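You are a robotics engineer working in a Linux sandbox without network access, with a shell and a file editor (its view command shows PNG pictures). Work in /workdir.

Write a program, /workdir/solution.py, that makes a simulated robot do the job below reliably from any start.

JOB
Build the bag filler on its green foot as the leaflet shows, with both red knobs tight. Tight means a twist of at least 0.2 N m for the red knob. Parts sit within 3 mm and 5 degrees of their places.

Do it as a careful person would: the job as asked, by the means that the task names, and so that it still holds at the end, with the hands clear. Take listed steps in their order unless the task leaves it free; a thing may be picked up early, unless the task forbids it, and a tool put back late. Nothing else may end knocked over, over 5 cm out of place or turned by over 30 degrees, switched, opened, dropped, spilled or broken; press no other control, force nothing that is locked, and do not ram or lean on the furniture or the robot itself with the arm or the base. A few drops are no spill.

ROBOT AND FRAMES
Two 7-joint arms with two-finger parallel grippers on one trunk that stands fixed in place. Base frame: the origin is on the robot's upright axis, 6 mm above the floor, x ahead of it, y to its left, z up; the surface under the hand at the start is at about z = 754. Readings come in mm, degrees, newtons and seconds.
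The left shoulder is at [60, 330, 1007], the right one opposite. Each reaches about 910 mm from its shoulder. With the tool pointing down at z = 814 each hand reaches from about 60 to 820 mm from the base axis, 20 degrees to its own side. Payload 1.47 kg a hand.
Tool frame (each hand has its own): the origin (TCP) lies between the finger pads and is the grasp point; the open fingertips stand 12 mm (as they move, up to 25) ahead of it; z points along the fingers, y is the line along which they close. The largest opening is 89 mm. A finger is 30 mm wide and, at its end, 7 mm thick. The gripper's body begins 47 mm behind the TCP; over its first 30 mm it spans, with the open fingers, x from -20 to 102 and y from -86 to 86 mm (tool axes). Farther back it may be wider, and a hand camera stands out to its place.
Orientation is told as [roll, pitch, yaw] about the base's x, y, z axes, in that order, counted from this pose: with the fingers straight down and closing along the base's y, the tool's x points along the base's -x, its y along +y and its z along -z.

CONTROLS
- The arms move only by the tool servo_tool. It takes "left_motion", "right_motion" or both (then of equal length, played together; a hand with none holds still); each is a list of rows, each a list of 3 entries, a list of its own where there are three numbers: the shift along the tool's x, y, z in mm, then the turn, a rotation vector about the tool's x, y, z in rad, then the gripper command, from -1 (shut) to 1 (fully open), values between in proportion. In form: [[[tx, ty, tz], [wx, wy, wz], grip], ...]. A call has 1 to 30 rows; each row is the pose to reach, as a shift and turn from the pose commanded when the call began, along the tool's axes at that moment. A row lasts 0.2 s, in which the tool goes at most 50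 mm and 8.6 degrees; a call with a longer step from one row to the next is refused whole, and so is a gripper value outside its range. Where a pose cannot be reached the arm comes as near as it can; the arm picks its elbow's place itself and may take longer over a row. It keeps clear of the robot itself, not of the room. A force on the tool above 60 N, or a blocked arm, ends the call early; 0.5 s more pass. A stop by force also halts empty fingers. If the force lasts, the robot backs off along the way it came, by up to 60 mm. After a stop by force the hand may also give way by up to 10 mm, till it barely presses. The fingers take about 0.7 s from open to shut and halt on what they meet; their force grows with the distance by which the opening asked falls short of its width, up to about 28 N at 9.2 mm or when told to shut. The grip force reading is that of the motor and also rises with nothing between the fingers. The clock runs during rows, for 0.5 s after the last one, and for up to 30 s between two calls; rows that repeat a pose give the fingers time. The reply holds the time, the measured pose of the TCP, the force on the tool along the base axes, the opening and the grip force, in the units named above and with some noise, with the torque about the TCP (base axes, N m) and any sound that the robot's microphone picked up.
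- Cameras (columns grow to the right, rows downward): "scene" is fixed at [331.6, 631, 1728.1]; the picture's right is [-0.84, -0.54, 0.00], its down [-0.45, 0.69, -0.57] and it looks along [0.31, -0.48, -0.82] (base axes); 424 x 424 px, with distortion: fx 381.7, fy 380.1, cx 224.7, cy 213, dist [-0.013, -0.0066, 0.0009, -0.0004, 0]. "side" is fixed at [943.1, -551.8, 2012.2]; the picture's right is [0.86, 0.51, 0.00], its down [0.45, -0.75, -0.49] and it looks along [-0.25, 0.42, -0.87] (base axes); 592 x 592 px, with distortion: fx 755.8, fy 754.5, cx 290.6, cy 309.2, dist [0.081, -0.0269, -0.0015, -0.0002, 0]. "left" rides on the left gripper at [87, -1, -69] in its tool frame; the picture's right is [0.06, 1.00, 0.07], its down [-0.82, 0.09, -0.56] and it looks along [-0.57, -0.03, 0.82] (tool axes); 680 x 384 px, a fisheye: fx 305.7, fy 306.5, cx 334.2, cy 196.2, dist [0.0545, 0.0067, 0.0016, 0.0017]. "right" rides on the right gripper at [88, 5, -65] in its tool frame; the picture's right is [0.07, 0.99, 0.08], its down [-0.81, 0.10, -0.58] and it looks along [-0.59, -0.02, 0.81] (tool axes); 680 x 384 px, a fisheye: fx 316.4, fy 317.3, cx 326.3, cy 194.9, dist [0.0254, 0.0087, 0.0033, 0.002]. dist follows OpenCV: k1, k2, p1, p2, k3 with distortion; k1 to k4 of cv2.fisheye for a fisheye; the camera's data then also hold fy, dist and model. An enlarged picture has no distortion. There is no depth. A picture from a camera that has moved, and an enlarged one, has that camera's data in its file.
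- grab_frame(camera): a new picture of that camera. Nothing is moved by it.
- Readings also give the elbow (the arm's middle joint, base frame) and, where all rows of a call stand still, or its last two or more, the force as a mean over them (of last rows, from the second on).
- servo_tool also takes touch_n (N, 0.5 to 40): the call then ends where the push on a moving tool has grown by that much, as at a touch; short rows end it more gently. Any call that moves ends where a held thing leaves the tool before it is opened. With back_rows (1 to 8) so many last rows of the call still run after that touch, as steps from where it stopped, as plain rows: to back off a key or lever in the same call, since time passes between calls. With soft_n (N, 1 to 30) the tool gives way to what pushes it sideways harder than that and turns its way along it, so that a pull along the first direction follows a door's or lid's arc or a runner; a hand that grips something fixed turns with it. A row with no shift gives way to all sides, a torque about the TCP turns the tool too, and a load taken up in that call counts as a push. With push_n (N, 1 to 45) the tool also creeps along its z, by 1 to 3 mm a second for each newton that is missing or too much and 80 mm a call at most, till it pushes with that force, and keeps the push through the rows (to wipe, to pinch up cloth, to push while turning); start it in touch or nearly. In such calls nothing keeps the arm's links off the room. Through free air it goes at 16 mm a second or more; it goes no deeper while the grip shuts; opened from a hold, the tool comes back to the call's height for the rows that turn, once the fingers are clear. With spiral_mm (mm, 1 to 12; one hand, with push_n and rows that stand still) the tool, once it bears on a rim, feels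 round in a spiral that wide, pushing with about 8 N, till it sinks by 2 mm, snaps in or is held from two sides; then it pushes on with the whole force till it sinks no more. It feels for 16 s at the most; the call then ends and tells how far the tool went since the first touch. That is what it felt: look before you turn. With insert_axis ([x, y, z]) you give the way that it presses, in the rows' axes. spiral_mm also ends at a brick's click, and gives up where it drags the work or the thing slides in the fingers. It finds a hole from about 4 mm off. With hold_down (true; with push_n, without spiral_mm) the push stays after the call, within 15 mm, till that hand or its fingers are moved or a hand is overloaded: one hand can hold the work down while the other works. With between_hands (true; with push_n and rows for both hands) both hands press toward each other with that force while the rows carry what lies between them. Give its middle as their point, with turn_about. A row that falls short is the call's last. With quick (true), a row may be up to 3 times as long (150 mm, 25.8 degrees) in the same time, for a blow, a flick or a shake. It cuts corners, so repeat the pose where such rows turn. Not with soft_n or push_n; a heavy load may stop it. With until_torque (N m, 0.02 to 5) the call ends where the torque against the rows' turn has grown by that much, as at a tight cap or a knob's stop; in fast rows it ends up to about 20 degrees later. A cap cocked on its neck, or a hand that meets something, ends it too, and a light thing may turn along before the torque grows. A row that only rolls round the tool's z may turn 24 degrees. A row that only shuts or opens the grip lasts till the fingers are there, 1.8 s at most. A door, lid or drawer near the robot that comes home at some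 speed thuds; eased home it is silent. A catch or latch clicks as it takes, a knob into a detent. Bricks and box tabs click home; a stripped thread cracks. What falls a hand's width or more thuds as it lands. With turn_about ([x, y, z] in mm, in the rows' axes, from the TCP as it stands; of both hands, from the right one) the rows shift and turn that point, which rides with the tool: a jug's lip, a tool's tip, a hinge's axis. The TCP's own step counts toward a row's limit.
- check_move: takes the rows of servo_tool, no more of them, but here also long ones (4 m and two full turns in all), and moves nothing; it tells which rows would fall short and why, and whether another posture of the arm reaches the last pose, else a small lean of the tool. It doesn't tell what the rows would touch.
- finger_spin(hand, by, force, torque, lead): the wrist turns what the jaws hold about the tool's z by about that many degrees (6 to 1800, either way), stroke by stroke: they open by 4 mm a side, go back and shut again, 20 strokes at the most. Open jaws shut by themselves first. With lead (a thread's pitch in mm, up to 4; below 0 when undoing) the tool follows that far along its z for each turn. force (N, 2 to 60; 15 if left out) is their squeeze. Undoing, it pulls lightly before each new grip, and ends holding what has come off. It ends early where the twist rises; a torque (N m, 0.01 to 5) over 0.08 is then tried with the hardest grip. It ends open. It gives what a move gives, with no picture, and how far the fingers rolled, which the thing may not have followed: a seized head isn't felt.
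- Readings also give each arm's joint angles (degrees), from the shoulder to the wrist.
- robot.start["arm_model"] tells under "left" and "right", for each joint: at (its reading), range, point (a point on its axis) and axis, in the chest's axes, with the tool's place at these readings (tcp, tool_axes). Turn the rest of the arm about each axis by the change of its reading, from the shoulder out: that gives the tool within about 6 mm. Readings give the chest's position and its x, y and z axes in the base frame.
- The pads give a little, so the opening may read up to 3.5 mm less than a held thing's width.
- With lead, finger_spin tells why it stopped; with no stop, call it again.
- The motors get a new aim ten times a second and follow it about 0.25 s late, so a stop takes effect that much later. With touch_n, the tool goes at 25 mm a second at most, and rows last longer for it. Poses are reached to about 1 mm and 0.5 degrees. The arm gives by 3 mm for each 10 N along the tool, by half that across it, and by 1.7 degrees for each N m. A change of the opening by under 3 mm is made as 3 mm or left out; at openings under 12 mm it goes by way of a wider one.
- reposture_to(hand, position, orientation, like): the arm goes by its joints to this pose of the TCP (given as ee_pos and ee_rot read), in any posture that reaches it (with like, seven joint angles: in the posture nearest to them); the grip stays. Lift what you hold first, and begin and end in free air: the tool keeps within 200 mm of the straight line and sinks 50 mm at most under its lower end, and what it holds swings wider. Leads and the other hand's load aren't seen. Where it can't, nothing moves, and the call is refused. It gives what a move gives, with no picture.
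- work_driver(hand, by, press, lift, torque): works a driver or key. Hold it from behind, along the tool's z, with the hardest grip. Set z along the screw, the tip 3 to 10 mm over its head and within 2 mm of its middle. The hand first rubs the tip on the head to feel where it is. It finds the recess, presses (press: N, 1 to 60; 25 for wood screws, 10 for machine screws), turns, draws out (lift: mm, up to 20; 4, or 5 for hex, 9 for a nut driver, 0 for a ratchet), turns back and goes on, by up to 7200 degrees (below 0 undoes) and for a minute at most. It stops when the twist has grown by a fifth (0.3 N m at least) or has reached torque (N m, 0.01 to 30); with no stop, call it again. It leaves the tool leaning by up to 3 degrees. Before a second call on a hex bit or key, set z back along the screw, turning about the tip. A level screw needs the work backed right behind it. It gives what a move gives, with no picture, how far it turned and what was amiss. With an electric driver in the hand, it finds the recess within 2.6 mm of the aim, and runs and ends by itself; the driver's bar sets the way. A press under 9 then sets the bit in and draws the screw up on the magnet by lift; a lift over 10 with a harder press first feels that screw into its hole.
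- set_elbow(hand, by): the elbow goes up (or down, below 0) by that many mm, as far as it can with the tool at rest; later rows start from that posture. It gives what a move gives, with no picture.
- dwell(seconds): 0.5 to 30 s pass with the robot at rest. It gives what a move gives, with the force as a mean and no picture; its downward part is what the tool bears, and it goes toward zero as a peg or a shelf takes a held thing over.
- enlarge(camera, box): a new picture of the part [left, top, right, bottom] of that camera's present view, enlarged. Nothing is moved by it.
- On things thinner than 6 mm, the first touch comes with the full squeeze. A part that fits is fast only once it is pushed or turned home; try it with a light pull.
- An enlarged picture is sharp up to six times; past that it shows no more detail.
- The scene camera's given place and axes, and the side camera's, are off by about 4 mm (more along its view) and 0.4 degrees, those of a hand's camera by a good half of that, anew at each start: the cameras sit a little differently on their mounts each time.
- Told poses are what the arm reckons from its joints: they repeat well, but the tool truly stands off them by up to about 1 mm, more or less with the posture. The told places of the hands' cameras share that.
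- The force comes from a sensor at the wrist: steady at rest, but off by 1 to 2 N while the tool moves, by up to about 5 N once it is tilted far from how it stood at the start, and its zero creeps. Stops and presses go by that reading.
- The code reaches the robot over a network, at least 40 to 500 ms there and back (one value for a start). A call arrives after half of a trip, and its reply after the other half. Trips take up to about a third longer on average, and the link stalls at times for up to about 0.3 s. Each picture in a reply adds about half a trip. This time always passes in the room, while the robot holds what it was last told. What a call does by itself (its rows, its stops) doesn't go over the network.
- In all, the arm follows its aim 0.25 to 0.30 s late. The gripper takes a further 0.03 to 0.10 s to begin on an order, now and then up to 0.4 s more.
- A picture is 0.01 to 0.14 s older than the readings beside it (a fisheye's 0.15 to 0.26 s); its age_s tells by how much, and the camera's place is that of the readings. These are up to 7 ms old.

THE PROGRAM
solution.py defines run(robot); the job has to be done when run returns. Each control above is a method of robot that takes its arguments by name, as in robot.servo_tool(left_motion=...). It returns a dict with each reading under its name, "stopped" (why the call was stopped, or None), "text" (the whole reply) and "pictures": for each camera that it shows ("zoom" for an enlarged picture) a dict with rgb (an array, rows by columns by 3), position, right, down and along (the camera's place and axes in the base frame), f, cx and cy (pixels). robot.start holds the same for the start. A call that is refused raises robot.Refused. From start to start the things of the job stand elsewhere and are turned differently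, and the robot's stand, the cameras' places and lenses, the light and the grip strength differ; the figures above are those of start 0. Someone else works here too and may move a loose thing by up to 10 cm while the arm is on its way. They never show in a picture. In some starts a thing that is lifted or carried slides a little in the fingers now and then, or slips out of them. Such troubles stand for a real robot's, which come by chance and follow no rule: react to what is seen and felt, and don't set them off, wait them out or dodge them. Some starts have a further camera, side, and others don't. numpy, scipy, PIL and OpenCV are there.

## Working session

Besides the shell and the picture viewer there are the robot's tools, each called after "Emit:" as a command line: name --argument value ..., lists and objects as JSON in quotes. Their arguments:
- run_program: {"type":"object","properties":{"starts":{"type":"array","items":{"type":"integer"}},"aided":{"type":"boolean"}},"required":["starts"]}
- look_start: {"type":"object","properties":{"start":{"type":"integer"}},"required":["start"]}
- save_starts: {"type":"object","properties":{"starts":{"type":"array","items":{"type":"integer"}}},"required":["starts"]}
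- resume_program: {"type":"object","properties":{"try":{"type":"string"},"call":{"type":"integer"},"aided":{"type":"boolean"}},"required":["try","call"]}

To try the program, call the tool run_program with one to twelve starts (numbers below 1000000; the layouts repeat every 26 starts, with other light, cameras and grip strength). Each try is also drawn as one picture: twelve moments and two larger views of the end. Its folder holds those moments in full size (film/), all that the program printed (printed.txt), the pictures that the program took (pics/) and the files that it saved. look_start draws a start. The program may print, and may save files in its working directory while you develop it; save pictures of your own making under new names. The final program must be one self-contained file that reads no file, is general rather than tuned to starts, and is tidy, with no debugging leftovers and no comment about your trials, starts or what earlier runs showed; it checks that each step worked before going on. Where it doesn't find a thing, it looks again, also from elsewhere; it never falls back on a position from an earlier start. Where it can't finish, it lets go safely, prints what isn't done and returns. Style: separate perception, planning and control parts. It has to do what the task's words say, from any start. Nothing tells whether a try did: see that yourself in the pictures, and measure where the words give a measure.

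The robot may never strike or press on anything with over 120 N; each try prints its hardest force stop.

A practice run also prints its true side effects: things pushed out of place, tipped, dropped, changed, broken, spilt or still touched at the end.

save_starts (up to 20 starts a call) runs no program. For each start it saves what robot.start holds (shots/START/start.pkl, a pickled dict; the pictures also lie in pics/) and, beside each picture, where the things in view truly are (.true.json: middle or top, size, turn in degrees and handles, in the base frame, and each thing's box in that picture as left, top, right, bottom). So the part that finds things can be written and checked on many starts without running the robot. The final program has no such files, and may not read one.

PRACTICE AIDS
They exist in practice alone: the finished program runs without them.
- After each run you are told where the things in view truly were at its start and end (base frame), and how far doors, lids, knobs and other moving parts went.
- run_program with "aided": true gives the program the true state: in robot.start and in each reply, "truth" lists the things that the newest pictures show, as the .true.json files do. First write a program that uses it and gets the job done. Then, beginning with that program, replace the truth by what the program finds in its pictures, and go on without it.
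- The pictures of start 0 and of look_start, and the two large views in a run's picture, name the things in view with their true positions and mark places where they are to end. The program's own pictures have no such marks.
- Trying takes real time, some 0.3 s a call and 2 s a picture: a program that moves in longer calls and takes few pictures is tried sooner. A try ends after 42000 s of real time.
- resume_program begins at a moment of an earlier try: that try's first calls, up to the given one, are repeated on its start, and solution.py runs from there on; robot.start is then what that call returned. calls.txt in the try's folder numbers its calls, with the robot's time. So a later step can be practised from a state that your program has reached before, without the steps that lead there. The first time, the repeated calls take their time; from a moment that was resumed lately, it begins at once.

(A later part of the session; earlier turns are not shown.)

Emit:
run_program --starts '[128,106,115,116,119,127]' --aided true

```text
start 128: the program ran to its end; ended at 2868 s after 1517 calls; force stops 0; side effects: fl knob0 on the floor; picture: runs/016_start128/film.png
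truly, at the start (base frame, mm): green filler foot middle [661.0, 110.0, 780.0], turned 36.0 degrees; square leg middle [636.0, 327.0, 838.0], turned -171.0 degrees; square leg middle [644.0, 258.0, 838.0], turned 100.0 degrees; white bag cup middle [879.0, -176.0, 811.0], turned 118.0 degrees; green bridge plate middle [668.0, -164.0, 780.0], turned -41.0 degrees; orange hopper middle [845.0, -15.0, 793.0], turned 113.0 degrees; red knob middle [575.0, 328.0, 792.0], turned -71.0 degrees; red knob middle [585.0, 278.0, 792.0], turned -97.0 degrees; leg block middle [615.0, 290.0, 772.0], turned -84.0 degrees; bag filler leaflet middle [727.0, 532.0, 894.0], turned -74.0 degrees; hopper board middle [745.0, -164.0, 785.0], turned -95.0 degrees
truly, at the end (base frame, mm): green filler foot middle [581.0, 55.0, 780.0], turned 36.0 degrees; square leg middle [517.0, 8.0, 844.0], turned -54.0 degrees; square leg middle [646.0, 102.0, 844.0], turned -144.0 degrees; white bag cup middle [582.0, 56.0, 823.0], turned 62.0 degrees; green bridge plate middle [411.0, 208.0, 767.0], turned 45.0 degrees; orange hopper middle [845.0, -15.0, 793.0], turned 113.0 degrees; red knob middle [-324.0, 1302.0, 12.0], turned -78.0 degrees; red knob middle [585.0, 278.0, 792.0], turned -97.0 degrees; white counting dish middle [588.0, -532.0, 778.0], turned -61.0 degrees; leg block middle [615.0, 290.0, 772.0], turned -84.0 degrees; bag filler leaflet middle [728.0, 533.0, 894.0], turned -74.0 degrees
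truly, parts that move: carton flap turns from 0 (shut) to 80 (open) degrees: -0.1 at the start, -0.1 to -0.1 on the way, -0.1 at the end; left goods cupboard door turns from 0 (shut) to 100 (open) degrees: 8.3 at the start, 8.3 to 8.3 on the way, 8.3 at the end
Trouble: the leg slipped out of the fingers
Trouble: the leg slipped out of the fingers
Trouble: the cup slipped out of the fingers
Trouble: the cup does not go in
Trouble: the cup does not go in
Trouble: the cup does not go in
Trouble: the cup does not go in
Trouble: the plate slipped out of the fingers
Trouble: the bridge plate does not go in
Trouble: the bridge plate does not go in
Trouble: the bridge plate does not go in
Trouble: the bridge plate does not go in
Trouble: the bridge plate does not go in
Trouble: the bridge plate does not go in
Trouble: the bridge plate does not go in
Trouble: the bridge plate does not go in
Trouble: the bridge plate does not go in
Not done: bridge plate, first knob, second knob, hopper

start 106: the program ran to its end; ended at 1904 s after 810 calls; force stops 0; side effects: fl bridge was dropped, not set down; fl leg0 was dropped, not set down; picture: runs/016_start106/film.png
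truly, at the start (base frame, mm): green filler foot middle [638.0, -124.0, 777.0], turned -30.0 degrees; square leg middle [642.0, 77.0, 835.0], turned 149.0 degrees; square leg middle [609.0, 16.0, 835.0], turned 61.0 degrees; white bag cup middle [566.0, -458.0, 816.0], turned 107.0 degrees; green bridge plate middle [497.0, -357.0, 781.0], turned 80.0 degrees; orange hopper middle [619.0, -354.0, 818.0], turned 159.0 degrees; red knob middle [576.0, 84.0, 789.0], turned -154.0 degrees; red knob middle [562.0, 25.0, 789.0], turned -71.0 degrees; hopper board middle [563.0, -389.0, 781.0], turned -105.0 degrees; leg block middle [604.0, 59.0, 768.0], turned -119.0 degrees
truly, at the end (base frame, mm): green filler foot middle [470.0, -95.0, 777.0], turned -8.0 degrees; square leg middle [391.0, -84.0, 841.0], turned 172.0 degrees; square leg middle [549.0, -106.0, 841.0], turned -8.0 degrees; white bag cup middle [470.0, -95.0, 820.0], turned -86.0 degrees; green bridge plate middle [470.0, -94.0, 900.0], turned -8.0 degrees; orange hopper middle [619.0, -354.0, 818.0], turned 159.0 degrees; red knob middle [630.0, 54.0, 793.0], turned 27.0 degrees; red knob middle [571.0, -35.0, 771.0], turned -80.0 degrees; hopper board middle [563.0, -389.0, 781.0], turned -105.0 degrees; white counting dish middle [282.0, -653.0, 774.0], turned -93.0 degrees
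truly, parts that move: carton flap turns from 0 (shut) to 80 (open) degrees: -0.1 at the start, -0.1 to -0.1 on the way, -0.1 at the end; left goods cupboard door turns from 0 (shut) to 100 (open) degrees: 0 at the start, 0 to 0 on the way, 0 at the end; kitchen scale tare button slides from 0 (shut) to 2 (open) mm: -0 at the start, -0 to -0 on the way, -0 at the end; right goods cupboard door turns from 0 (shut) to 100 (open) degrees: 0 at the start, 0 to 0 on the way, 0 at the end
Trouble: the leg slipped out of the fingers
Trouble: the leg slipped out of the fingers
Trouble: the leg has moved
Trouble: the cup slipped out of the fingers
Trouble: the plate slipped out of the fingers
Trouble: the knob slipped out of the fingers
Trouble: the knob slipped out of the fingers
Trouble: there is no way to take the knob
Trouble: there is no way to take the knob
Trouble: there is no way to take the knob
Trouble: there is no way to take the knob
Trouble: there is no way to take the knob
Trouble: there is no way to take the knob
Trouble: there is no way to take the knob
Trouble: there is no way to take the knob
Trouble: there is no way to take the knob
Trouble: there is no way to take the knob
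Not done: first knob, second knob, hopper

start 115: the program ran to its end; ended at 2014 s after 824 calls; force stops 0; side effects: none; picture: runs/016_start115/film.png
truly, at the start (base frame, mm): green filler foot middle [714.0, -115.0, 778.0], turned 31.0 degrees; square leg middle [741.0, 129.0, 837.0], turned 97.0 degrees; square leg middle [749.0, 60.0, 837.0], turned -168.0 degrees; white bag cup middle [734.0, -440.0, 817.0], turned 55.0 degrees; green bridge plate middle [585.0, -332.0, 783.0], turned -103.0 degrees; orange hopper middle [762.0, -316.0, 816.0], turned 47.0 degrees; red knob middle [699.0, 140.0, 790.0], turned -87.0 degrees; red knob middle [685.0, 51.0, 790.0], turned 69.0 degrees; hopper board middle [653.0, -347.0, 783.0], turned -103.0 degrees
truly, at the end (base frame, mm): green filler foot middle [489.0, -59.0, 778.0], turned -20.0 degrees; square leg middle [413.0, -32.0, 843.0], turned -20.0 degrees; square leg middle [564.0, -86.0, 843.0], turned 160.0 degrees; white bag cup middle [489.0, -58.0, 821.0], turned -10.0 degrees; green bridge plate middle [567.0, -345.0, 765.0], turned -98.0 degrees; orange hopper middle [822.0, -311.0, 795.0], turned 65.0 degrees; red knob middle [699.0, 140.0, 790.0], turned -87.0 degrees; red knob middle [685.0, 51.0, 790.0], turned 69.0 degrees; white counting dish middle [345.0, -664.0, 776.0], turned -113.0 degrees; hopper board middle [694.0, -345.0, 783.0], turned -98.0 degrees
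truly, parts that move: carton flap turns from 0 (shut) to 80 (open) degrees: -0.1 at the start, -0.1 to -0.1 on the way, -0.1 at the end; left goods cupboard door turns from 0 (shut) to 100 (open) degrees: 0 at the start, 0 to 0 on the way, 0 at the end; right goods cupboard door turns from 0 (shut) to 100 (open) degrees: 0 at the start, 0 to 0 on the way, 0 at the end
Trouble: the leg slipped out of the fingers
Trouble: the leg slipped out of the fingers
Trouble: the leg slipped out of the fingers
Trouble: the cup slipped out of the fingers
Trouble: the cup does not go in
Trouble: the plate slipped out of the fingers
Trouble: the fingers closed to 8 mm on the plate
Trouble: there is no way to take the plate
Trouble: there is no way to take the plate
Trouble: the fingers closed to 8 mm on the plate
Trouble: there is no way to take the plate
Trouble: there is no way to take the plate
Trouble: there is no way to take the plate
Trouble: there is no way to take the plate
Trouble: there is no way to take the plate
Trouble: there is no way to take the plate
Trouble: there is no way to take the plate
Not done: bridge plate, first knob, second knob, hopper

start 116: the program ran to its end; ended at 1869 s after 833 calls; force stops 0; side effects: none; picture: runs/016_start116/film.png
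truly, at the start (base frame, mm): green filler foot middle [590.0, -101.0, 780.0], turned -28.0 degrees; square leg middle [597.0, 138.0, 839.0], turned 73.0 degrees; square leg middle [583.0, 70.0, 839.0], turned 78.0 degrees; white bag cup middle [627.0, -446.0, 819.0], turned -77.0 degrees; green bridge plate middle [467.0, -403.0, 785.0], turned 104.0 degrees; orange hopper middle [598.0, -333.0, 821.0], turned 16.0 degrees; red knob middle [539.0, 173.0, 792.0], turned -92.0 degrees; red knob middle [517.0, 82.0, 792.0], turned 52.0 degrees; leg block middle [566.0, 109.0, 772.0], turned -102.0 degrees; hopper board middle [555.0, -382.0, 785.0], turned -88.0 degrees
truly, at the end (base frame, mm): green filler foot middle [487.0, -64.0, 780.0], turned -20.0 degrees; square leg middle [411.0, -37.0, 845.0], turned 70.0 degrees; square leg middle [562.0, -90.0, 845.0], turned 70.0 degrees; white bag cup middle [486.0, -64.0, 823.0], turned -44.0 degrees; green bridge plate middle [487.0, -64.0, 904.0], turned 160.0 degrees; orange hopper middle [598.0, -333.0, 821.0], turned 16.0 degrees; red knob middle [718.0, -108.0, 777.0], turned 111.0 degrees; red knob middle [485.0, 161.0, 772.0], turned 115.0 degrees; hopper board middle [555.0, -382.0, 785.0], turned -88.0 degrees; white counting dish middle [251.0, -634.0, 778.0], turned -63.0 degrees
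truly, parts that move: carton flap turns from 0 (shut) to 80 (open) degrees: -0.1 at the start, -0.1 to -0.1 on the way, -0.1 at the end; left goods cupboard door turns from 0 (shut) to 100 (open) degrees: 0 at the start, 0 to 0 on the way, 0 at the end; kitchen scale tare button slides from 0 (shut) to 2 (open) mm: -0 at the start, -0 to -0 on the way, -0 at the end
Trouble: the leg slipped out of the fingers
Trouble: the leg slipped out of the fingers
Trouble: the leg slipped out of the fingers
Trouble: the second leg does not go in
Trouble: the leg slipped out of the fingers
Trouble: the cup slipped out of the fingers
Trouble: the plate slipped out of the fingers
Trouble: the plate slipped out of the fingers
Trouble: the knob slipped out of the fingers
Trouble: there is no way to take the knob
Trouble: there is no way to take the knob
Trouble: there is no way to take the knob
Trouble: there is no way to take the knob
Trouble: there is no way to take the knob
Trouble: there is no way to take the knob
Trouble: there is no way to take the knob
Trouble: there is no way to take the knob
Not done: first knob, second knob, hopper

start 119: the program ran to its end; ended at 1663 s after 763 calls; force stops 1, the hardest at 61 N; side effects: fl leg0 was dropped, not set down; fl bridge was dropped, not set down; picture: runs/016_start119/film.png
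truly, at the start (base frame, mm): green filler foot middle [662.0, 52.0, 783.0], turned -22.0 degrees; square leg middle [597.0, 274.0, 841.0], turned 6.0 degrees; square leg middle [602.0, 204.0, 841.0], turned -87.0 degrees; white bag cup middle [776.0, -245.0, 822.0], turned -69.0 degrees; green bridge plate middle [704.0, -209.0, 787.0], turned -115.0 degrees; orange hopper middle [866.0, -141.0, 821.0], turned 180.0 degrees; red knob middle [550.0, 251.0, 795.0], turned 5.0 degrees; red knob middle [549.0, 188.0, 795.0], turned -49.0 degrees; leg block middle [574.0, 237.0, 774.0], turned -86.0 degrees
truly, at the end (base frame, mm): green filler foot middle [571.0, 63.0, 783.0], turned -6.0 degrees; square leg middle [492.0, 71.0, 847.0], turned -6.0 degrees; square leg middle [651.0, 55.0, 847.0], turned 174.0 degrees; white bag cup middle [572.0, 62.0, 826.0], turned 177.0 degrees; green bridge plate middle [572.0, 63.0, 906.0], turned 174.0 degrees; orange hopper middle [897.0, -142.0, 800.0], turned 134.0 degrees; red knob middle [573.0, 207.0, 799.0], turned 22.0 degrees; red knob middle [476.0, 100.0, 791.0], turned 15.0 degrees; leg block middle [574.0, 237.0, 774.0], turned -86.0 degrees; bag filler leaflet middle [709.0, 509.0, 897.0], turned -75.0 degrees
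truly, parts that move: carton flap turns from 0 (shut) to 80 (open) degrees: -0.1 at the start, -0.1 to -0.1 on the way, -0.1 at the end; right goods cupboard door turns from 0 (shut) to 100 (open) degrees: 0 at the start, 0 to 0 on the way, 0 at the end; kitchen scale tare button slides from 0 (shut) to 2 (open) mm: -0 at the start, -0 to -0 on the way, -0 at the end
Trouble: the leg slipped out of the fingers
Trouble: the leg slipped out of the fingers
Trouble: the cup slipped out of the fingers
Trouble: the plate slipped out of the fingers
Trouble: the fingers closed to 0 mm on the plate
Trouble: the knob slipped out of the fingers
Trouble: the knob slipped out of the fingers
Trouble: there is no way to take the knob
Trouble: there is no way to take the knob
Trouble: there is no way to take the knob
Trouble: there is no way to take the knob
Trouble: there is no way to take the knob
Trouble: there is no way to take the knob
Trouble: the hopper slipped out of the fingers
Trouble: there is no way to take the knob
Trouble: there is no way to take the knob
Trouble: there is no way to take the knob
Not done: first knob, second knob, hopper

start 127: the program ran to its end; ended at 576 s after 304 calls; force stops 0; side effects: fl leg1 is still touched; picture: runs/016_start127/film.png
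truly, at the start (base frame, mm): green filler foot middle [704.0, -138.0, 774.0], turned -8.0 degrees; square leg middle [681.0, 109.0, 832.0], turned -85.0 degrees; square leg middle [690.0, 40.0, 832.0], turned 99.0 degrees; white bag cup middle [674.0, -462.0, 813.0], turned 47.0 degrees; green bridge plate middle [581.0, -399.0, 779.0], turned -89.0 degrees; orange hopper middle [701.0, -334.0, 815.0], turned -86.0 degrees; red knob middle [618.0, 87.0, 786.0], turned 124.0 degrees; red knob middle [624.0, 33.0, 786.0], turned -167.0 degrees; leg block middle [660.0, 71.0, 766.0], turned -83.0 degrees; hopper board middle [666.0, -390.0, 779.0], turned -79.0 degrees
truly, at the end (base frame, mm): green filler foot middle [488.0, -67.0, 774.0], turned -20.0 degrees; square leg middle [563.0, -95.0, 838.0], turned -20.0 degrees; square leg middle [441.0, 210.0, 819.0], turned 136.0 degrees; white bag cup middle [674.0, -462.0, 813.0], turned 47.0 degrees; green bridge plate middle [581.0, -399.0, 779.0], turned -89.0 degrees; orange hopper middle [701.0, -334.0, 815.0], turned -86.0 degrees; red knob middle [727.0, 255.0, 769.0], turned 114.0 degrees; red knob middle [687.0, 74.0, 789.0], turned -116.0 degrees; leg block middle [660.0, 72.0, 766.0], turned -82.0 degrees; bag filler leaflet middle [842.0, 335.0, 888.0], turned -96.0 degrees; hopper board middle [666.0, -390.0, 779.0], turned -79.0 degrees
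truly, parts that move: carton flap turns from 0 (shut) to 80 (open) degrees: -0.1 at the start, -0.1 to -0.1 on the way, -0.1 at the end; left goods cupboard door turns from 0 (shut) to 100 (open) degrees: 0 at the start, 0 to 0 on the way, 0 at the end
Trouble: the leg slipped out of the fingers
Trouble: the leg slipped out of the fingers
Trouble: row 7 steps farther than a row can; nothing moved
Trouble: row 4 steps farther than a row can; nothing moved
Trouble: row 4 steps farther than a row can; nothing moved
Trouble: row 4 steps farther than a row can; nothing moved
Trouble: row 4 steps farther than a row can; nothing moved
Trouble: row 4 steps farther than a row can; nothing moved
Trouble: row 4 steps farther than a row can; nothing moved
Trouble: row 4 steps farther than a row can; nothing moved
Trouble: row 4 steps farther than a row can; nothing moved
Trouble: row 4 steps farther than a row can; nothing moved
Trouble: row 4 steps farther than a row can; nothing moved
Trouble: row 4 steps farther than a row can; nothing moved
Trouble: row 4 steps farther than a row can; nothing moved
Trouble: row 4 steps farther than a row can; nothing moved
Trouble: row 4 steps farther than a row can; nothing moved
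The hands could not be cleared: row 4 steps farther than a row can; nothing moved
Not done: second leg, cup, bridge plate, first knob, second knob, hopper
```

```bash
cd /workdir; V=1 W=140 dev/lg 016_start127 | grep -m1 -B7 -A3 '!!' | sed -e 's/{touch_n/{/'; echo; V=1 W=130 dev/lg 016_start128 | grep -m1 -B60 "cup does not go in" | grep -v -e "touch_n: 4" -e "> aim" -e "> lower" -e refit_built| tail -16; V=1 W=130 dev/lg 016_start128 | grep -m1 -B60 "plate does not go in" | grep -v -e "touch_n: 4" -e "> aim" -e "> lower" | tail -7
```

```text
565s #284 . l 3 {: 5} [421.1 229.9 789.5] [0.1 44.9 135.1] F [-0.7 -0.2 0.3] [0.03 -0.07 0.06] w 43.6 J [121. 30. -153.] 
566s #285 . l 2 {: 5} [422.3 228.2 786.1] [0.1 44.9 135.1] F [-0.8 -0.5 0.2] [0.08 -0.08 0.1] w 43.6 J [122. 30. -154.] 
567s #286 . l 2 [422.8 228.3 786.1] [0.1 44.9 134.8] F [-1.1 -0.5 0.4] [0.0 -0.12 0.04] w 18.0 J [122. 30. -154.] 
571s #287 . l 13 {: 12} [422.7 227.9 841.4] [0.1 44.8 134.8] F [-0.4 0.1 -1.3] [0.06 0.02 0.01] w 18.0 J [107. 21. -136.] 
571s #288 =refit_held[39] pic110 0.95 0s leg@[440.8 209.9 819.1] tilt 89.7 err [-0.2 0.9 -0.9] (90) moved 0.7 0.4
571s #288 > insert left leg
571s #288 > aim left leg
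571s #289 !! servo_tool Refused(row 7 steps farther than a row can; nothing moved)
571s #289 > lay_down left
571s #290 !! servo_tool Refused(row 4 steps farther than a row can; nothing moved)
571s #290 > lay_down left

882s #425 lower 0.85
882s #426 =refit_held[76] pic158 0.89 0s cup@[579.9 55.1 828.2] tilt 0.6 err [-1.1 -0.9 5.2] (0) moved 4.8 0.9
885s #427 . r 7 [582.9 49.1 886.2] [0.5 -58.4 125.3] F [0.2 0.7 -0.2] [-0.07 -0.03 0.07] w 52.0 J [26. 79. 69.] 
887s #428 . r 4 [585.5 49.7 880.4] [0.5 -57.7 125.4] F [0.1 0.7 -0.3] [-0.06 -0.04 0.07] w 52.0 J [25. 79. 69.] 
887s #429 =refit_held[77] pic159 0.89 0s cup@[581.7 54.7 846.6] tilt 0.6 err [-0.3 -0.3 0.6] (1) moved 4.2 0.7
894s #433 . r 11 {touch_n: 3.5} [584.5 50.8 857.8] [-0.2 -57.5 126.0] F [0.1 0.8 0.8] [-0.05 0.0 0.09] w 52.0 J [25. 77. 67.] stop
894s #433 lower 1.15
894s #434 =refit_held[79] pic160 0.92 0s cup@[580.7 55.9 827.8] tilt 1.2 err [-1.3 -0.1 4.8] (1) moved 3.9 1.6
897s #435 . r 7 [584.5 52.3 886.3] [0.3 -57.1 125.6] F [0.4 0.9 -0.1] [-0.09 -0.02 0.1] w 52.0 J [25. 79. 70.] 
898s #436 . r 4 [584.2 48.6 880.7] [0.7 -58.7 125.2] F [0.3 0.7 -0.3] [-0.06 -0.02 0.08] w 52.0 J [26. 80. 69.] 
898s #437 =refit_held[80] pic161 0.91 0s cup@[579.8 54.7 846.4] tilt 0.1 err [-1.2 -0.3 0.4] (0) moved 4.5 0.1
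906s #441 . r 11 {touch_n: 3.5} [586.0 48.3 857.7] [0.6 -58.7 125.3] F [0.7 1.0 1.1] [-0.12 -0.07 0.12] w 52.0 J [26. 78. 67.] sto
906s #441 lower 0.77
906s #442 =refit_held[82] pic162 0.93 0s cup@[581.3 53.9 828.9] tilt 0.3 err [-0.7 -0.1 5.9] (0) moved 5.6 0.3
908s #443 . r 7 [585.4 47.4 885.9] [0.7 -58.7 125.2] F [0.4 0.7 -0.3] [-0.06 -0.01 0.09] w 52.0 J [26. 80. 69.] 
908s #443 TROUBLE the cup does not go in
1758s #891 . l 6 [558.0 40.9 958.0] [0.3 -0.7 -145.0] F [0.7 0.2 -1.7] [-0.03 0.11 0.02] w 52.0 J [32. 74. 45.] 
1758s #892 =refit_held[231] pic292 0.99 0s plate@[580.4 56.6 939.3] tilt 0.4 err [0.4 1.6 -2.7] (1) moved 0.4 0.1
1758s #892 =refit_built[232] pic292 0.62 0s foot@[580.9 56.7 777.5] tilt 0.0 err [-0.1 1.7 -2.5] (0) moved 0.0 0.0
1764s #896 . l 19 {touch_n: 3.5} [558.3 38.6 935.7] [0.2 -0.7 -145.0] F [0.9 -0.1 -1.9] [0.0 0.15 0.02] w 52.0 J [33. 72. 45.] sto
1764s #896 lower 17.00
1766s #897 . l 6 [558.1 38.6 957.9] [0.3 -0.7 -145.0] F [0.8 0.0 -2.1] [-0.01 0.14 0.02] w 52.0 J [32. 75. 45.] 
1766s #897 TROUBLE the bridge plate does not go in
```

```bash
cd /workdir && cat dev/build.sh && wc -l src/* && cat src/f_control.py
```

```text
#!/bin/bash
# assemble src/ into dev/sol.py; "probe" also writes solution.py with the logging probe, "final" without it
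cd /workdir; cat src/[a-z]_*.py > dev/sol.py
if [ "$1" = probe ]; then cat dev/sol.py dev/probe.py > solution.py; [ -n "$2" ] && echo "$2" >> solution.py; fi
if [ "$1" = final ]; then cp dev/sol.py solution.py; fi
true
  201 src/a_geometry.py
  181 src/b_shapes.py
  363 src/c_vision.py
  324 src/d_scene.py
  392 src/e_planning.py
  493 src/f_control.py
 1954 total
# =============================================================================================
# Control: one hand
# =============================================================================================


class Trouble(Exception):
    """Something did not go as planned."""


class Hand:
    """An arm with its gripper and camera. hold is the pose of its load in the tool frame."""

    def __init__(self, robot, side):
        self.robot, self.side, self.sign = robot, side, 1 if side == "left" else -1
        self.load = self.hold = self.grasp = None
        self.read(robot.start)
        self.asked = self.opening
        self.lens = robot.grab_frame(camera=side)["pictures"][side]
        self.mount = inv(self.tool) @ camera_pose(self.lens)
        self.mount_error, self.white, self.calibrated = np.eye(4), np.ones(3), False

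    def read(self, reply):
        rotation = Rotation.from_euler("xyz", reply[f"{self.side}_ee_rot"], degrees=True).as_matrix()
        self.tool = pose(reply[f"{self.side}_ee_pos"], rotation) @ DOWN
        self.opening = reply[f"{self.side}_gripper_width"]
        self.force = np.array(reply[f"{self.side}_contact_force"])
        self.torque = np.array(reply[f"{self.side}_wrist_torque"])
        self.stance = stance_of(self.side, self.tool)
        by_joint = 180 + self.sign * reply[f"{self.side}_joint angles"][6]
        self.stance[5] = by_joint + wrapped(self.stance[5] - by_joint)
        if self.load:
            self.load.pose = self.tool @ self.hold
            if self.opening < max(self.grasp.width - 7, 0.5):
                name, self.load = self.load.shape.name, None
                raise Trouble(f"the {name} slipped out of the fingers")

    def play(self, poses, **options):
        """Moves through tool poses, one a row; returns why it was stopped, or None.

        Rows count from the measured pose, so what the arm has fallen short of its aim is made up.
        """
        start, grip = self.tool, float(np.clip(2 * self.asked / FULL_OPENING - 1, -1, 1))
        while poses:
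            batch = list(itertools.takewhile(lambda where: gap(start, where)[1] < 140, poses[:30]))
            moves = [inv(start) @ where for where in batch]
            rows = [[move[:3, 3].tolist(), vector_of(move).tolist(), grip] for move in moves]
            reply = self.robot.servo_tool(**{f"{self.side}_motion": rows}, **options)
            self.read(reply)
            if reply["stopped"]:
                return reply["stopped"]
            start, poses = batch[-1], poses[len(batch):]
        return None

    def glide(self, goal, step=12.0, **options):
        """Moves straight to a goal, step mm a row; returns why it was stopped, or None.

        The wrist sticks over very small turns, so a shift of the load's lower end stands in for those.
        """
        if gap(self.tool, goal)[1] < 0.5:
            end = self.hold[:3, 3] if self.load else np.zeros(3)
            goal = pose(carry(goal, end) - carry(self.tool, end)) @ self.tool
        distance, angle = gap(self.tool, goal)
        rows = int(max(distance / step, angle / 4)) + 1
        return self.play([between(self.tool, goal, (row + 1) / rows) for row in range(rows)] + [goal], **options)

    def rest(self, rows=3):
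        self.play([self.tool] * rows)

    def set_opening(self, opening):
        if abs(opening - self.asked) > 1:
            self.asked = opening
            self.rest(2)

    def take(self, thing, grasp, planned):
        """Shuts the fingers on a thing that lies as grasp says from the tool pose planned."""
        off = inv(self.tool) @ planned
        self.set_opening(0)
        if not max(grasp.width - 4.5, 0.5) < self.opening < grasp.width + 5:
            found = self.opening
            self.set_opening(grasp.opening)
            raise Trouble(f"the fingers closed to {found:.0f} mm on the {thing.shape.name}")
        centred = pose(off[:3, 3] * (1, 0, 1), rotation_of(vector_of(off) * (0, 1, 0)))
        self.load, self.grasp, self.hold = thing, grasp, centred @ inv(planned) @ thing.pose

    def release(self):
        """Opens the fingers and draws them back from the load."""
        self.load = None
        self.set_opening(self.grasp.opening)
        self.glide(backed(self.tool, self.grasp.approach))

    def picture(self, points=None):
        """A new picture: the whole one, or an enlarged one of the part that shows the points."""
        if points is None:
            return self.robot.grab_frame(camera=self.side)["pictures"][self.side]
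        camera = Camera(self.lens, self.tool @ self.mount, self.tool, [])
        pixels = np.clip(camera.project(points), 0, camera.size)
        half = np.clip(np.ptp(pixels, axis=0).max() / 2 + 22, 40, camera.size[1] / 2)
        middle = np.clip((pixels.min(0) + pixels.max(0)) / 2, half, camera.size - half)
        box = [int(value) for value in (*(middle - half), *(middle + half))]
        return self.robot.enlarge(camera=self.side, box=box)["pictures"]["zoom"]

    def view(self, points=None):
        """A new picture as a view. Edges right beside the pads are left out, as they mirror them."""
        return View(self.picture(points), self.tool, gripper_boxes(self.opening - 2.5), self.white).moved(self.mount_error)

    def calibrate(self):
        """Learns the camera's colour cast from the table, and its true place from the fingers."""
        self.white = white_of(self.picture()["rgb"])
        self.set_opening(FULL_OPENING)
        fingers = self.picture(carry(self.tool, FINGERS.edges[:, :3]))
        error = mount_error(View(fingers, self.tool, [], self.white))
        if error is not None:
            self.mount_error, self.calibrated = error, True


# =============================================================================================
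# Control: the job
# =============================================================================================

# Pairs of a far and a near station from which the hands look over the table:
# x, y to the hand's own side, and the camera's forward lean.
OVERVIEWS = [((565, 200, 2), (440, 220, 0)), ((600, 340, 10), (440, 170, 8))]
OVERVIEW_HEIGHT = 1090.0
HOVER = 22.0
# Sideways offsets that are tried when a part does not go in where it was aimed.
MISSES = [(0, 0), (0, 0), (1.4, 0), (-1.4, 0), (0, 1.4), (0, -1.4)]
SEATED, TIGHT, FIRM = 0.12, 0.2, 0.34  # N m: twists at which a knob bears on the plate, is tight, is left
MOST_TROUBLES, MOST_MOVES = 14, 45


class Builder:
    """Works through the leaflet's steps, looking before and after each."""

    def __init__(self, robot):
        self.robot, self.scene = robot, Scene()
        self.planner = Planner(self.scene)
        self.hands = {side: Hand(robot, side) for side in SHOULDERS}
        self.working = self.station = None

    # ----- moving about

    def travel(self, hand, goal):
        way, self.station = self.planner.way(hand, goal), None
        stopped = hand.play(way + [goal]) if way else "there is no clear way"
        distance, angle = gap(hand.tool, goal)
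        if stopped or distance > 15 or angle > 5:
            self.planner.failed.append(goal)
            raise Trouble(f"the {hand.side} hand did not get to its goal: {stopped or 'it fell short'}")

    def park(self, hand):
        goal = tool_at(hand.side, np.array([390, 400 * hand.sign, OVERVIEW_HEIGHT, 0, 0, 180]))
        if gap(hand.tool, goal)[0] > 20:
            self.travel(hand, goal)

    def use(self, side):
        """The hand of a side, with the other one out of its way."""
        for hand in self.hands.values():
            if hand.side != side:
                self.park(hand)
        self.working = self.hands[side]
        return self.working

    def reach_in(self, hand, tool):
        """Brings the open fingers round a thing, feeling for anything in their way."""
        for distance in (14, 4, 0):
            if hand.glide(backed(tool, distance), 5, touch_n=5):
                self.planner.failed.append(tool)
                raise Trouble("the fingers met something on their way in")

    # ----- looking

    def overlook(self, station):
        """Brings both hands to a station over the table."""
        x, y, forward = station
        for hand in sorted(self.hands.values(), key=lambda hand: hand.sign * hand.tool[1, 3]):
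            lean = angle_between(UP, hand.mount[:3, 2]) + forward
            self.travel(hand, shift(x, y * hand.sign, OVERVIEW_HEIGHT) @ turn("z", 180) @ turn("y", lean) @ DOWN)
            if not hand.calibrated:
                hand.calibrate()
            hand.set_opening(14)
        self.station = station

    def overviews(self, station, points=None):
        if station != self.station:
            self.overlook(station)
        return [hand.view(points) for hand in self.hands.values()]

    def survey(self):
        """Finds all things on the table, looking from further stations while a part is missing."""
        for far, near in OVERVIEWS:

            @functools.lru_cache(maxsize=None)
            def enlarged(area):
                points = patches((area[0] - 40, area[2] + 40), (area[1] - 40, area[3] + 40), self.scene.table + np.r_[0, 120])
                return self.overviews(near if area[0] < 600 else far, points)

            self.scene.survey(self.overviews(far) + self.overviews(near), enlarged)
            missing = [shape.name for shape in self.scene.missing() if shape not in (BLOCK, BOARD)]
            if not missing:
                return
        raise Trouble("not found: " + ", ".join(missing))

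    def look_at(self, hand, things):
        """Two close views of some things, from different sides."""
        hand.set_opening(FULL_OPENING)
        views = []
        while len(views) < 2:
            tool = self.planner.viewpoint(hand, things, views)
            if tool is None:
                raise Trouble(f"the {things[0].shape.name} is too far off for a close look")
            self.travel(hand, tool)
            views.append(hand.view(np.vstack([thing.skin for thing in things])))
        return views

    def locate(self, hand, thing):
        """Measures a loose thing; returns the views that show it."""
        views = self.look_at(hand, [thing])
        if not self.scene.pin_down(thing, views):
            self.scene.forget(thing)
            raise Trouble(f"the {thing.shape.name} is not where it was seen")
        return views

    def inspect(self, hand):
        """Measures the foot and each part on it anew."""
        scene = self.scene
        seen = scene.refit_foot(self.look_at(hand, scene.built()))
        if not seen:
            raise Trouble("the foot is not where it was seen")
        correction, views = seen
        hand.mount_error = correction @ hand.mount_error
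        for step in filter(scene.part_at, STEPS):
            part = scene.part_at(step)
            if not scene.refit_mounted(step, views):
                scene.forget(part)
                raise Trouble(f"the {step.name} is not in its place")

    def confirm(self, hand, thing):
        """A new view of a thing, which has to show it where it was measured."""
        view, screens = hand.view(thing.skin), self.scene.screens(thing)
        where = fit(thing.shape, thing.pose, [view], 1.0, (0.6, 0.6, 0.6, 0.3, 0.3, 1), screens)
        if support(thing.shape, where, [view], screens)[0] < SHOWN or not alike(thing.shape, where, thing.pose, 3, 6):
            raise Trouble(f"the {thing.shape.name} has moved")
        return view

    def check_hold(self, hand, also=()):
        """Sees how the load sits in the fingers; returns the view, which also shows some other points."""
        view = hand.view(np.vstack([hand.load.skin, *also]))
        if self.scene.refit_held(hand.load, view, hand.tool, hand.grasp) < POSSIBLE:
            raise Trouble(f"it is unclear how the {hand.load.shape.name} sits in the fingers")
        hand.hold = inv(hand.tool) @ hand.load.pose
        return view

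    # ----- handling parts

    def tow_foot(self, side):
        """Draws the bare foot over the table by one of its sockets."""
        hand, foot = self.use(side), self.scene.foot
        self.inspect(hand)
        tow = self.planner.tow()
        if tow:
            hand = self.use(tow.side)
            hand.set_opening(tow.grasp.opening)
            self.travel(hand, backed(tow.tools[0], tow.grasp.approach))
            self.confirm(hand, foot)
            self.reach_in(hand, tow.tools[0])
            hand.take(foot, tow.grasp, tow.tools[0])
            stopped = hand.play(tow.tools[1:], touch_n=25)
            hand.release()
            foot.pose = levelled(FOOT, foot.pose)
            if stopped:
                self.planner.failed.append(tow.tools[0])
                raise Trouble("the foot did not slide freely")

    def pick(self, hand, thing, transfer, views):
        grasp, relative = transfer.grasp, inv(thing.pose) @ transfer.tool
        hand.set_opening(grasp.opening)
        self.travel(hand, backed(transfer.tool, grasp.approach))
        self.scene.refit(thing, views + [self.confirm(hand, thing)], 1.0, (1, 1, 1, 1, 1, 2))
        tool = thing.pose @ relative
        self.reach_in(hand, tool)
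        hand.take(thing, grasp, tool)
        if hand.glide(self.planner.lifting(hand), 5, touch_n=12):
            self.planner.failed.append(tool)
            hand.glide(tool, 3, touch_n=15)
            hand.release()
            raise Trouble(f"the {thing.shape.name} did not come free")
        self.check_hold(hand)

    def lower(self, hand, seat, depth):
        """Lowers the load by feel toward the tool pose seat; returns how far above it the tool stopped."""
        for height in (depth + 10, depth + 5, depth + 3):
            if hand.glide(raised(seat, height), 4, touch_n=4):
                break
        else:
            hand.glide(raised(seat, -3), 1.3, touch_n=3.5)
        return hand.tool[2, 3] - seat[2, 3]

    def lay_down(self, hand, stopover=None):
        """Sets the load down on a bare part of the table."""
        options = [(0.0, stopover)] if stopover is not None else self.planner.stopovers(hand.load)
        placings = [(cost + fall, self.planner.placing(hand, raised(where, fall)))
                    for cost, where in options for fall in (2, 8)]
        best = cheapest((cost + placing[0], placing[1]) for cost, placing in placings if placing)
        if not best:
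            raise Trouble(f"there is no place to lay the {hand.load.shape.name} down")
        self.travel(hand, raised(best[1], LIFT))
        self.lower(hand, raised(best[1], -6), 8)
        hand.glide(raised(hand.tool, 0.7))
        hand.release()

    def aim(self, hand, step, roll=None):
        """Holds the load over its place and looks at both; returns the tool pose that seats it."""
        for _ in range(4):
            target = self.scene.target(step)
            placing = self.planner.placing(hand, target, roll)
            if not placing or (step.shape is KNOB and placing[1][2, 2] > -0.97):
                raise Trouble(f"the {step.name} can't be put in as it is held")
            hover = raised(placing[1], step.depth + HOVER)
            place = inv(target) @ placing[1] @ hand.hold
            if max(gap(hand.tool, hover)) > 4:
                self.travel(hand, hover)
            view = self.check_hold(hand, [carry(target, corners(35, 35, step.depth))])
            if self.scene.refit_built(view) < SHOWN:
                raise Trouble("the foot is not where it was seen")
            seat = self.scene.target(step) @ place @ inv(hand.hold)
            if max(gap(seat, placing[1])) < 5:
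                return seat
        raise Trouble(f"the {step.name} keeps sliding in the fingers")

    def insert(self, hand, step):
        """Puts the load into its place and lets go once it is seen to be in."""
        for miss in MISSES:
            seat = shift(*miss, 0) @ self.aim(hand, step)
            entered = step.depth - min(6.0, step.depth / 2)
            short = self.lower(hand, seat, step.depth)
            if 1.5 < short < entered:
                hand.glide(raised(hand.tool, -short - 2), 1.3, touch_n=8)
            if short < entered:
                self.check_hold(hand)
                if hand.load.pose[2, 3] - self.scene.target(step)[2, 3] < entered:
                    hand.glide(raised(hand.tool, 0.7))
                    part = hand.load
                    hand.release()
                    part.pose = min(equivalents(part.shape, self.scene.target(step)), key=lambda same: gap(same, part.pose)[1])
                    return
            hand.glide(raised(seat, step.depth + HOVER), 5)
        raise Trouble(f"the {step.name} does not go in")

    def start_thread(self, hand, step):
        """Sets the held knob on its stud and turns it until a light pull shows that the thread has taken."""
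        for miss in MISSES:
            seat = shift(*miss, FREE_THREAD - 0.7) @ self.aim(hand, step, roll=310)
            hand.rest()
            free = hand.force[2]
            if abs(self.lower(hand, seat, 1.0)) < 4:
                axis, start = hand.load.pose[:3, 3], raised(hand.tool, 0.3 * (hand.force[2] - free - 4))
                hand.play([raised(turned_about(axis, turn("z", -angle)) @ start, -THREAD_PITCH * angle / 360)
                           for angle in np.arange(0, hand.stance[5] - 35, 8)], until_torque=TIGHT)
                screwed = raised(hand.tool, 0.3 * (hand.force[2] - free))
                hand.glide(raised(screwed, 2.5), 1)
                hand.rest()
                if hand.force[2] < free - 1.0:
                    hand.glide(screwed, 1)
                    knob, hand.load = hand.load, None
                    hand.set_opening(hand.grasp.width + 12)
                    knob.pose = raised(self.scene.target(step), FREE_THREAD - 1.5)
                    return knob
            hand.glide(raised(hand.tool, HOVER), 5)
        raise Trouble(f"the {step.name} does not take on its thread")

    def twist(self, hand, grasp):
        """Turns the knob between the open fingers on in small steps; returns the most twist that it bore at rest."""
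        hand.rest()
        free, borne = hand.torque[2], 0.0
        hand.set_opening(0)
        for number in range(20):
            if borne >= FIRM or (number >= 6 and borne < SEATED / 2):
                break
            hand.play([hand.tool @ turn("z", 1.5)] * 3)
            borne = max(borne, hand.torque[2] - free)
        hand.set_opening(grasp.width + 12)
        return borne

    def tighten(self, hand, knob):
        """Spins a knob that is on its thread down with the open fingers round it, until it is tight."""
        grasp = GRASPS[KNOB][0]
        roll = np.clip(hand.stance[5], 120, 240)
        tool = tool_at(hand.side, np.r_[knob.pose[:3, 3] + grasp.tool[:3, 3], 0, 0, roll])
        if gap(hand.tool, tool)[0] > 12:
            hand.set_opening(grasp.opening)
            self.travel(hand, backed(tool, grasp.approach))
            self.reach_in(hand, tool)
        for _ in range(2):
            hand.glide(tool)
        for _ in range(6):
            reply = self.robot.finger_spin(hand=hand.side, by=1800, lead=THREAD_PITCH, torque=SEATED)
            hand.read(reply)
            hand.asked = hand.opening
            knob.tight = bool(reply["stopped"]) and self.twist(hand, grasp) >= 1.25 * TIGHT
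            if knob.tight:
                break
        knob.pose = raised(knob.pose, max(hand.tool[2, 3] - tool[2, 3], self.scene.table + PLATE_TOP - knob.pose[2, 3]))
        hand.glide(backed(hand.tool, grasp.approach))
        if not knob.tight:
            raise Trouble("the knob does not get tight")

    # ----- the whole job

    def advance(self):
        """Makes the next move; returns True once a last look has shown that all is done."""
        scene, planner = self.scene, self.planner
        steps = scene.open_steps()
        if not steps:
            self.inspect(self.use(self.working.side))
            return not scene.open_steps()
        step, tow = steps[0], len(scene.built()) == 1 and planner.tow()
        if tow:
            self.tow_foot(tow.side)
        elif scene.part_at(step):
            hand = self.use(planner.nearer_side(scene.part_at(step).centre))
            self.inspect(hand)
            if scene.part_at(step):
                self.tighten(hand, scene.part_at(step))
        else:
            self.bring(step)
        return False

    def bring(self, step):
        """Takes a loose part to its place, or to a stopover on the way there."""
        scene, planner = self.scene, self.planner
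        if not scene.loose(step.shape):
            raise Trouble(f"no {step.shape.name} is at hand")
        thing, sketch = planner.next_transfer(step)
        hand = self.use(sketch.side if sketch else planner.nearer_side(thing.centre))
        self.inspect(hand)
        if scene.open_steps()[0] != step:
            return
        views = self.locate(hand, thing)
        if thing in scene.built():
            return
        plan = planner.transfer(thing, scene.target(step) if thing.shape is step.shape else None, [hand.side])
        if not plan:
            if planner.next_transfer(step)[1]:
                return
            raise Trouble(f"there is no way to take the {thing.shape.name}")
        self.pick(hand, thing, plan, views)
        if plan.stopover is not None:
            self.lay_down(hand, plan.stopover)
        elif step.shape is KNOB:
            self.tighten(hand, self.start_thread(hand, step))
        else:
            self.insert(hand, step)

    def free_hands(self):
        """Lays down what the hands hold and draws them back from whatever is near."""
        for hand in self.hands.values():
            if hand.load:
                self.lay_down(hand)
            hull = hand_hull(round(hand.opening))
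            if self.planner.room().gaps(hull, hand.tool, 20).min() < 15:
                hand.glide(backed(hand.tool, 60))

    def build(self):
        """Builds the filler; returns the names of the steps that could not be done."""
        troubles, surveyed, done = 0, False, False
        for _ in range(MOST_MOVES):
            try:
                if not surveyed:
                    self.free_hands()
                    self.survey()
                    surveyed = True
                done = self.advance()
            except (Trouble, self.robot.Refused) as trouble:
                print(f"Trouble: {trouble}")
                troubles, surveyed = troubles + 1, False
            if done or troubles > MOST_TROUBLES:
                break
        return [] if done else [step.name for step in self.scene.open_steps()] or ["last check"]

    def stand_clear(self):
        try:
            self.free_hands()
            for hand in self.hands.values():
                self.park(hand)
        except (Trouble, self.robot.Refused) as trouble:
            print(f"The hands could not be cleared: {trouble}")


def run(robot):
    builder = Builder(robot)
    undone = builder.build()
    builder.stand_clear()
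    print("Not done: " + ", ".join(undone) if undone else "The bag filler is built and both knobs are tight.")
```

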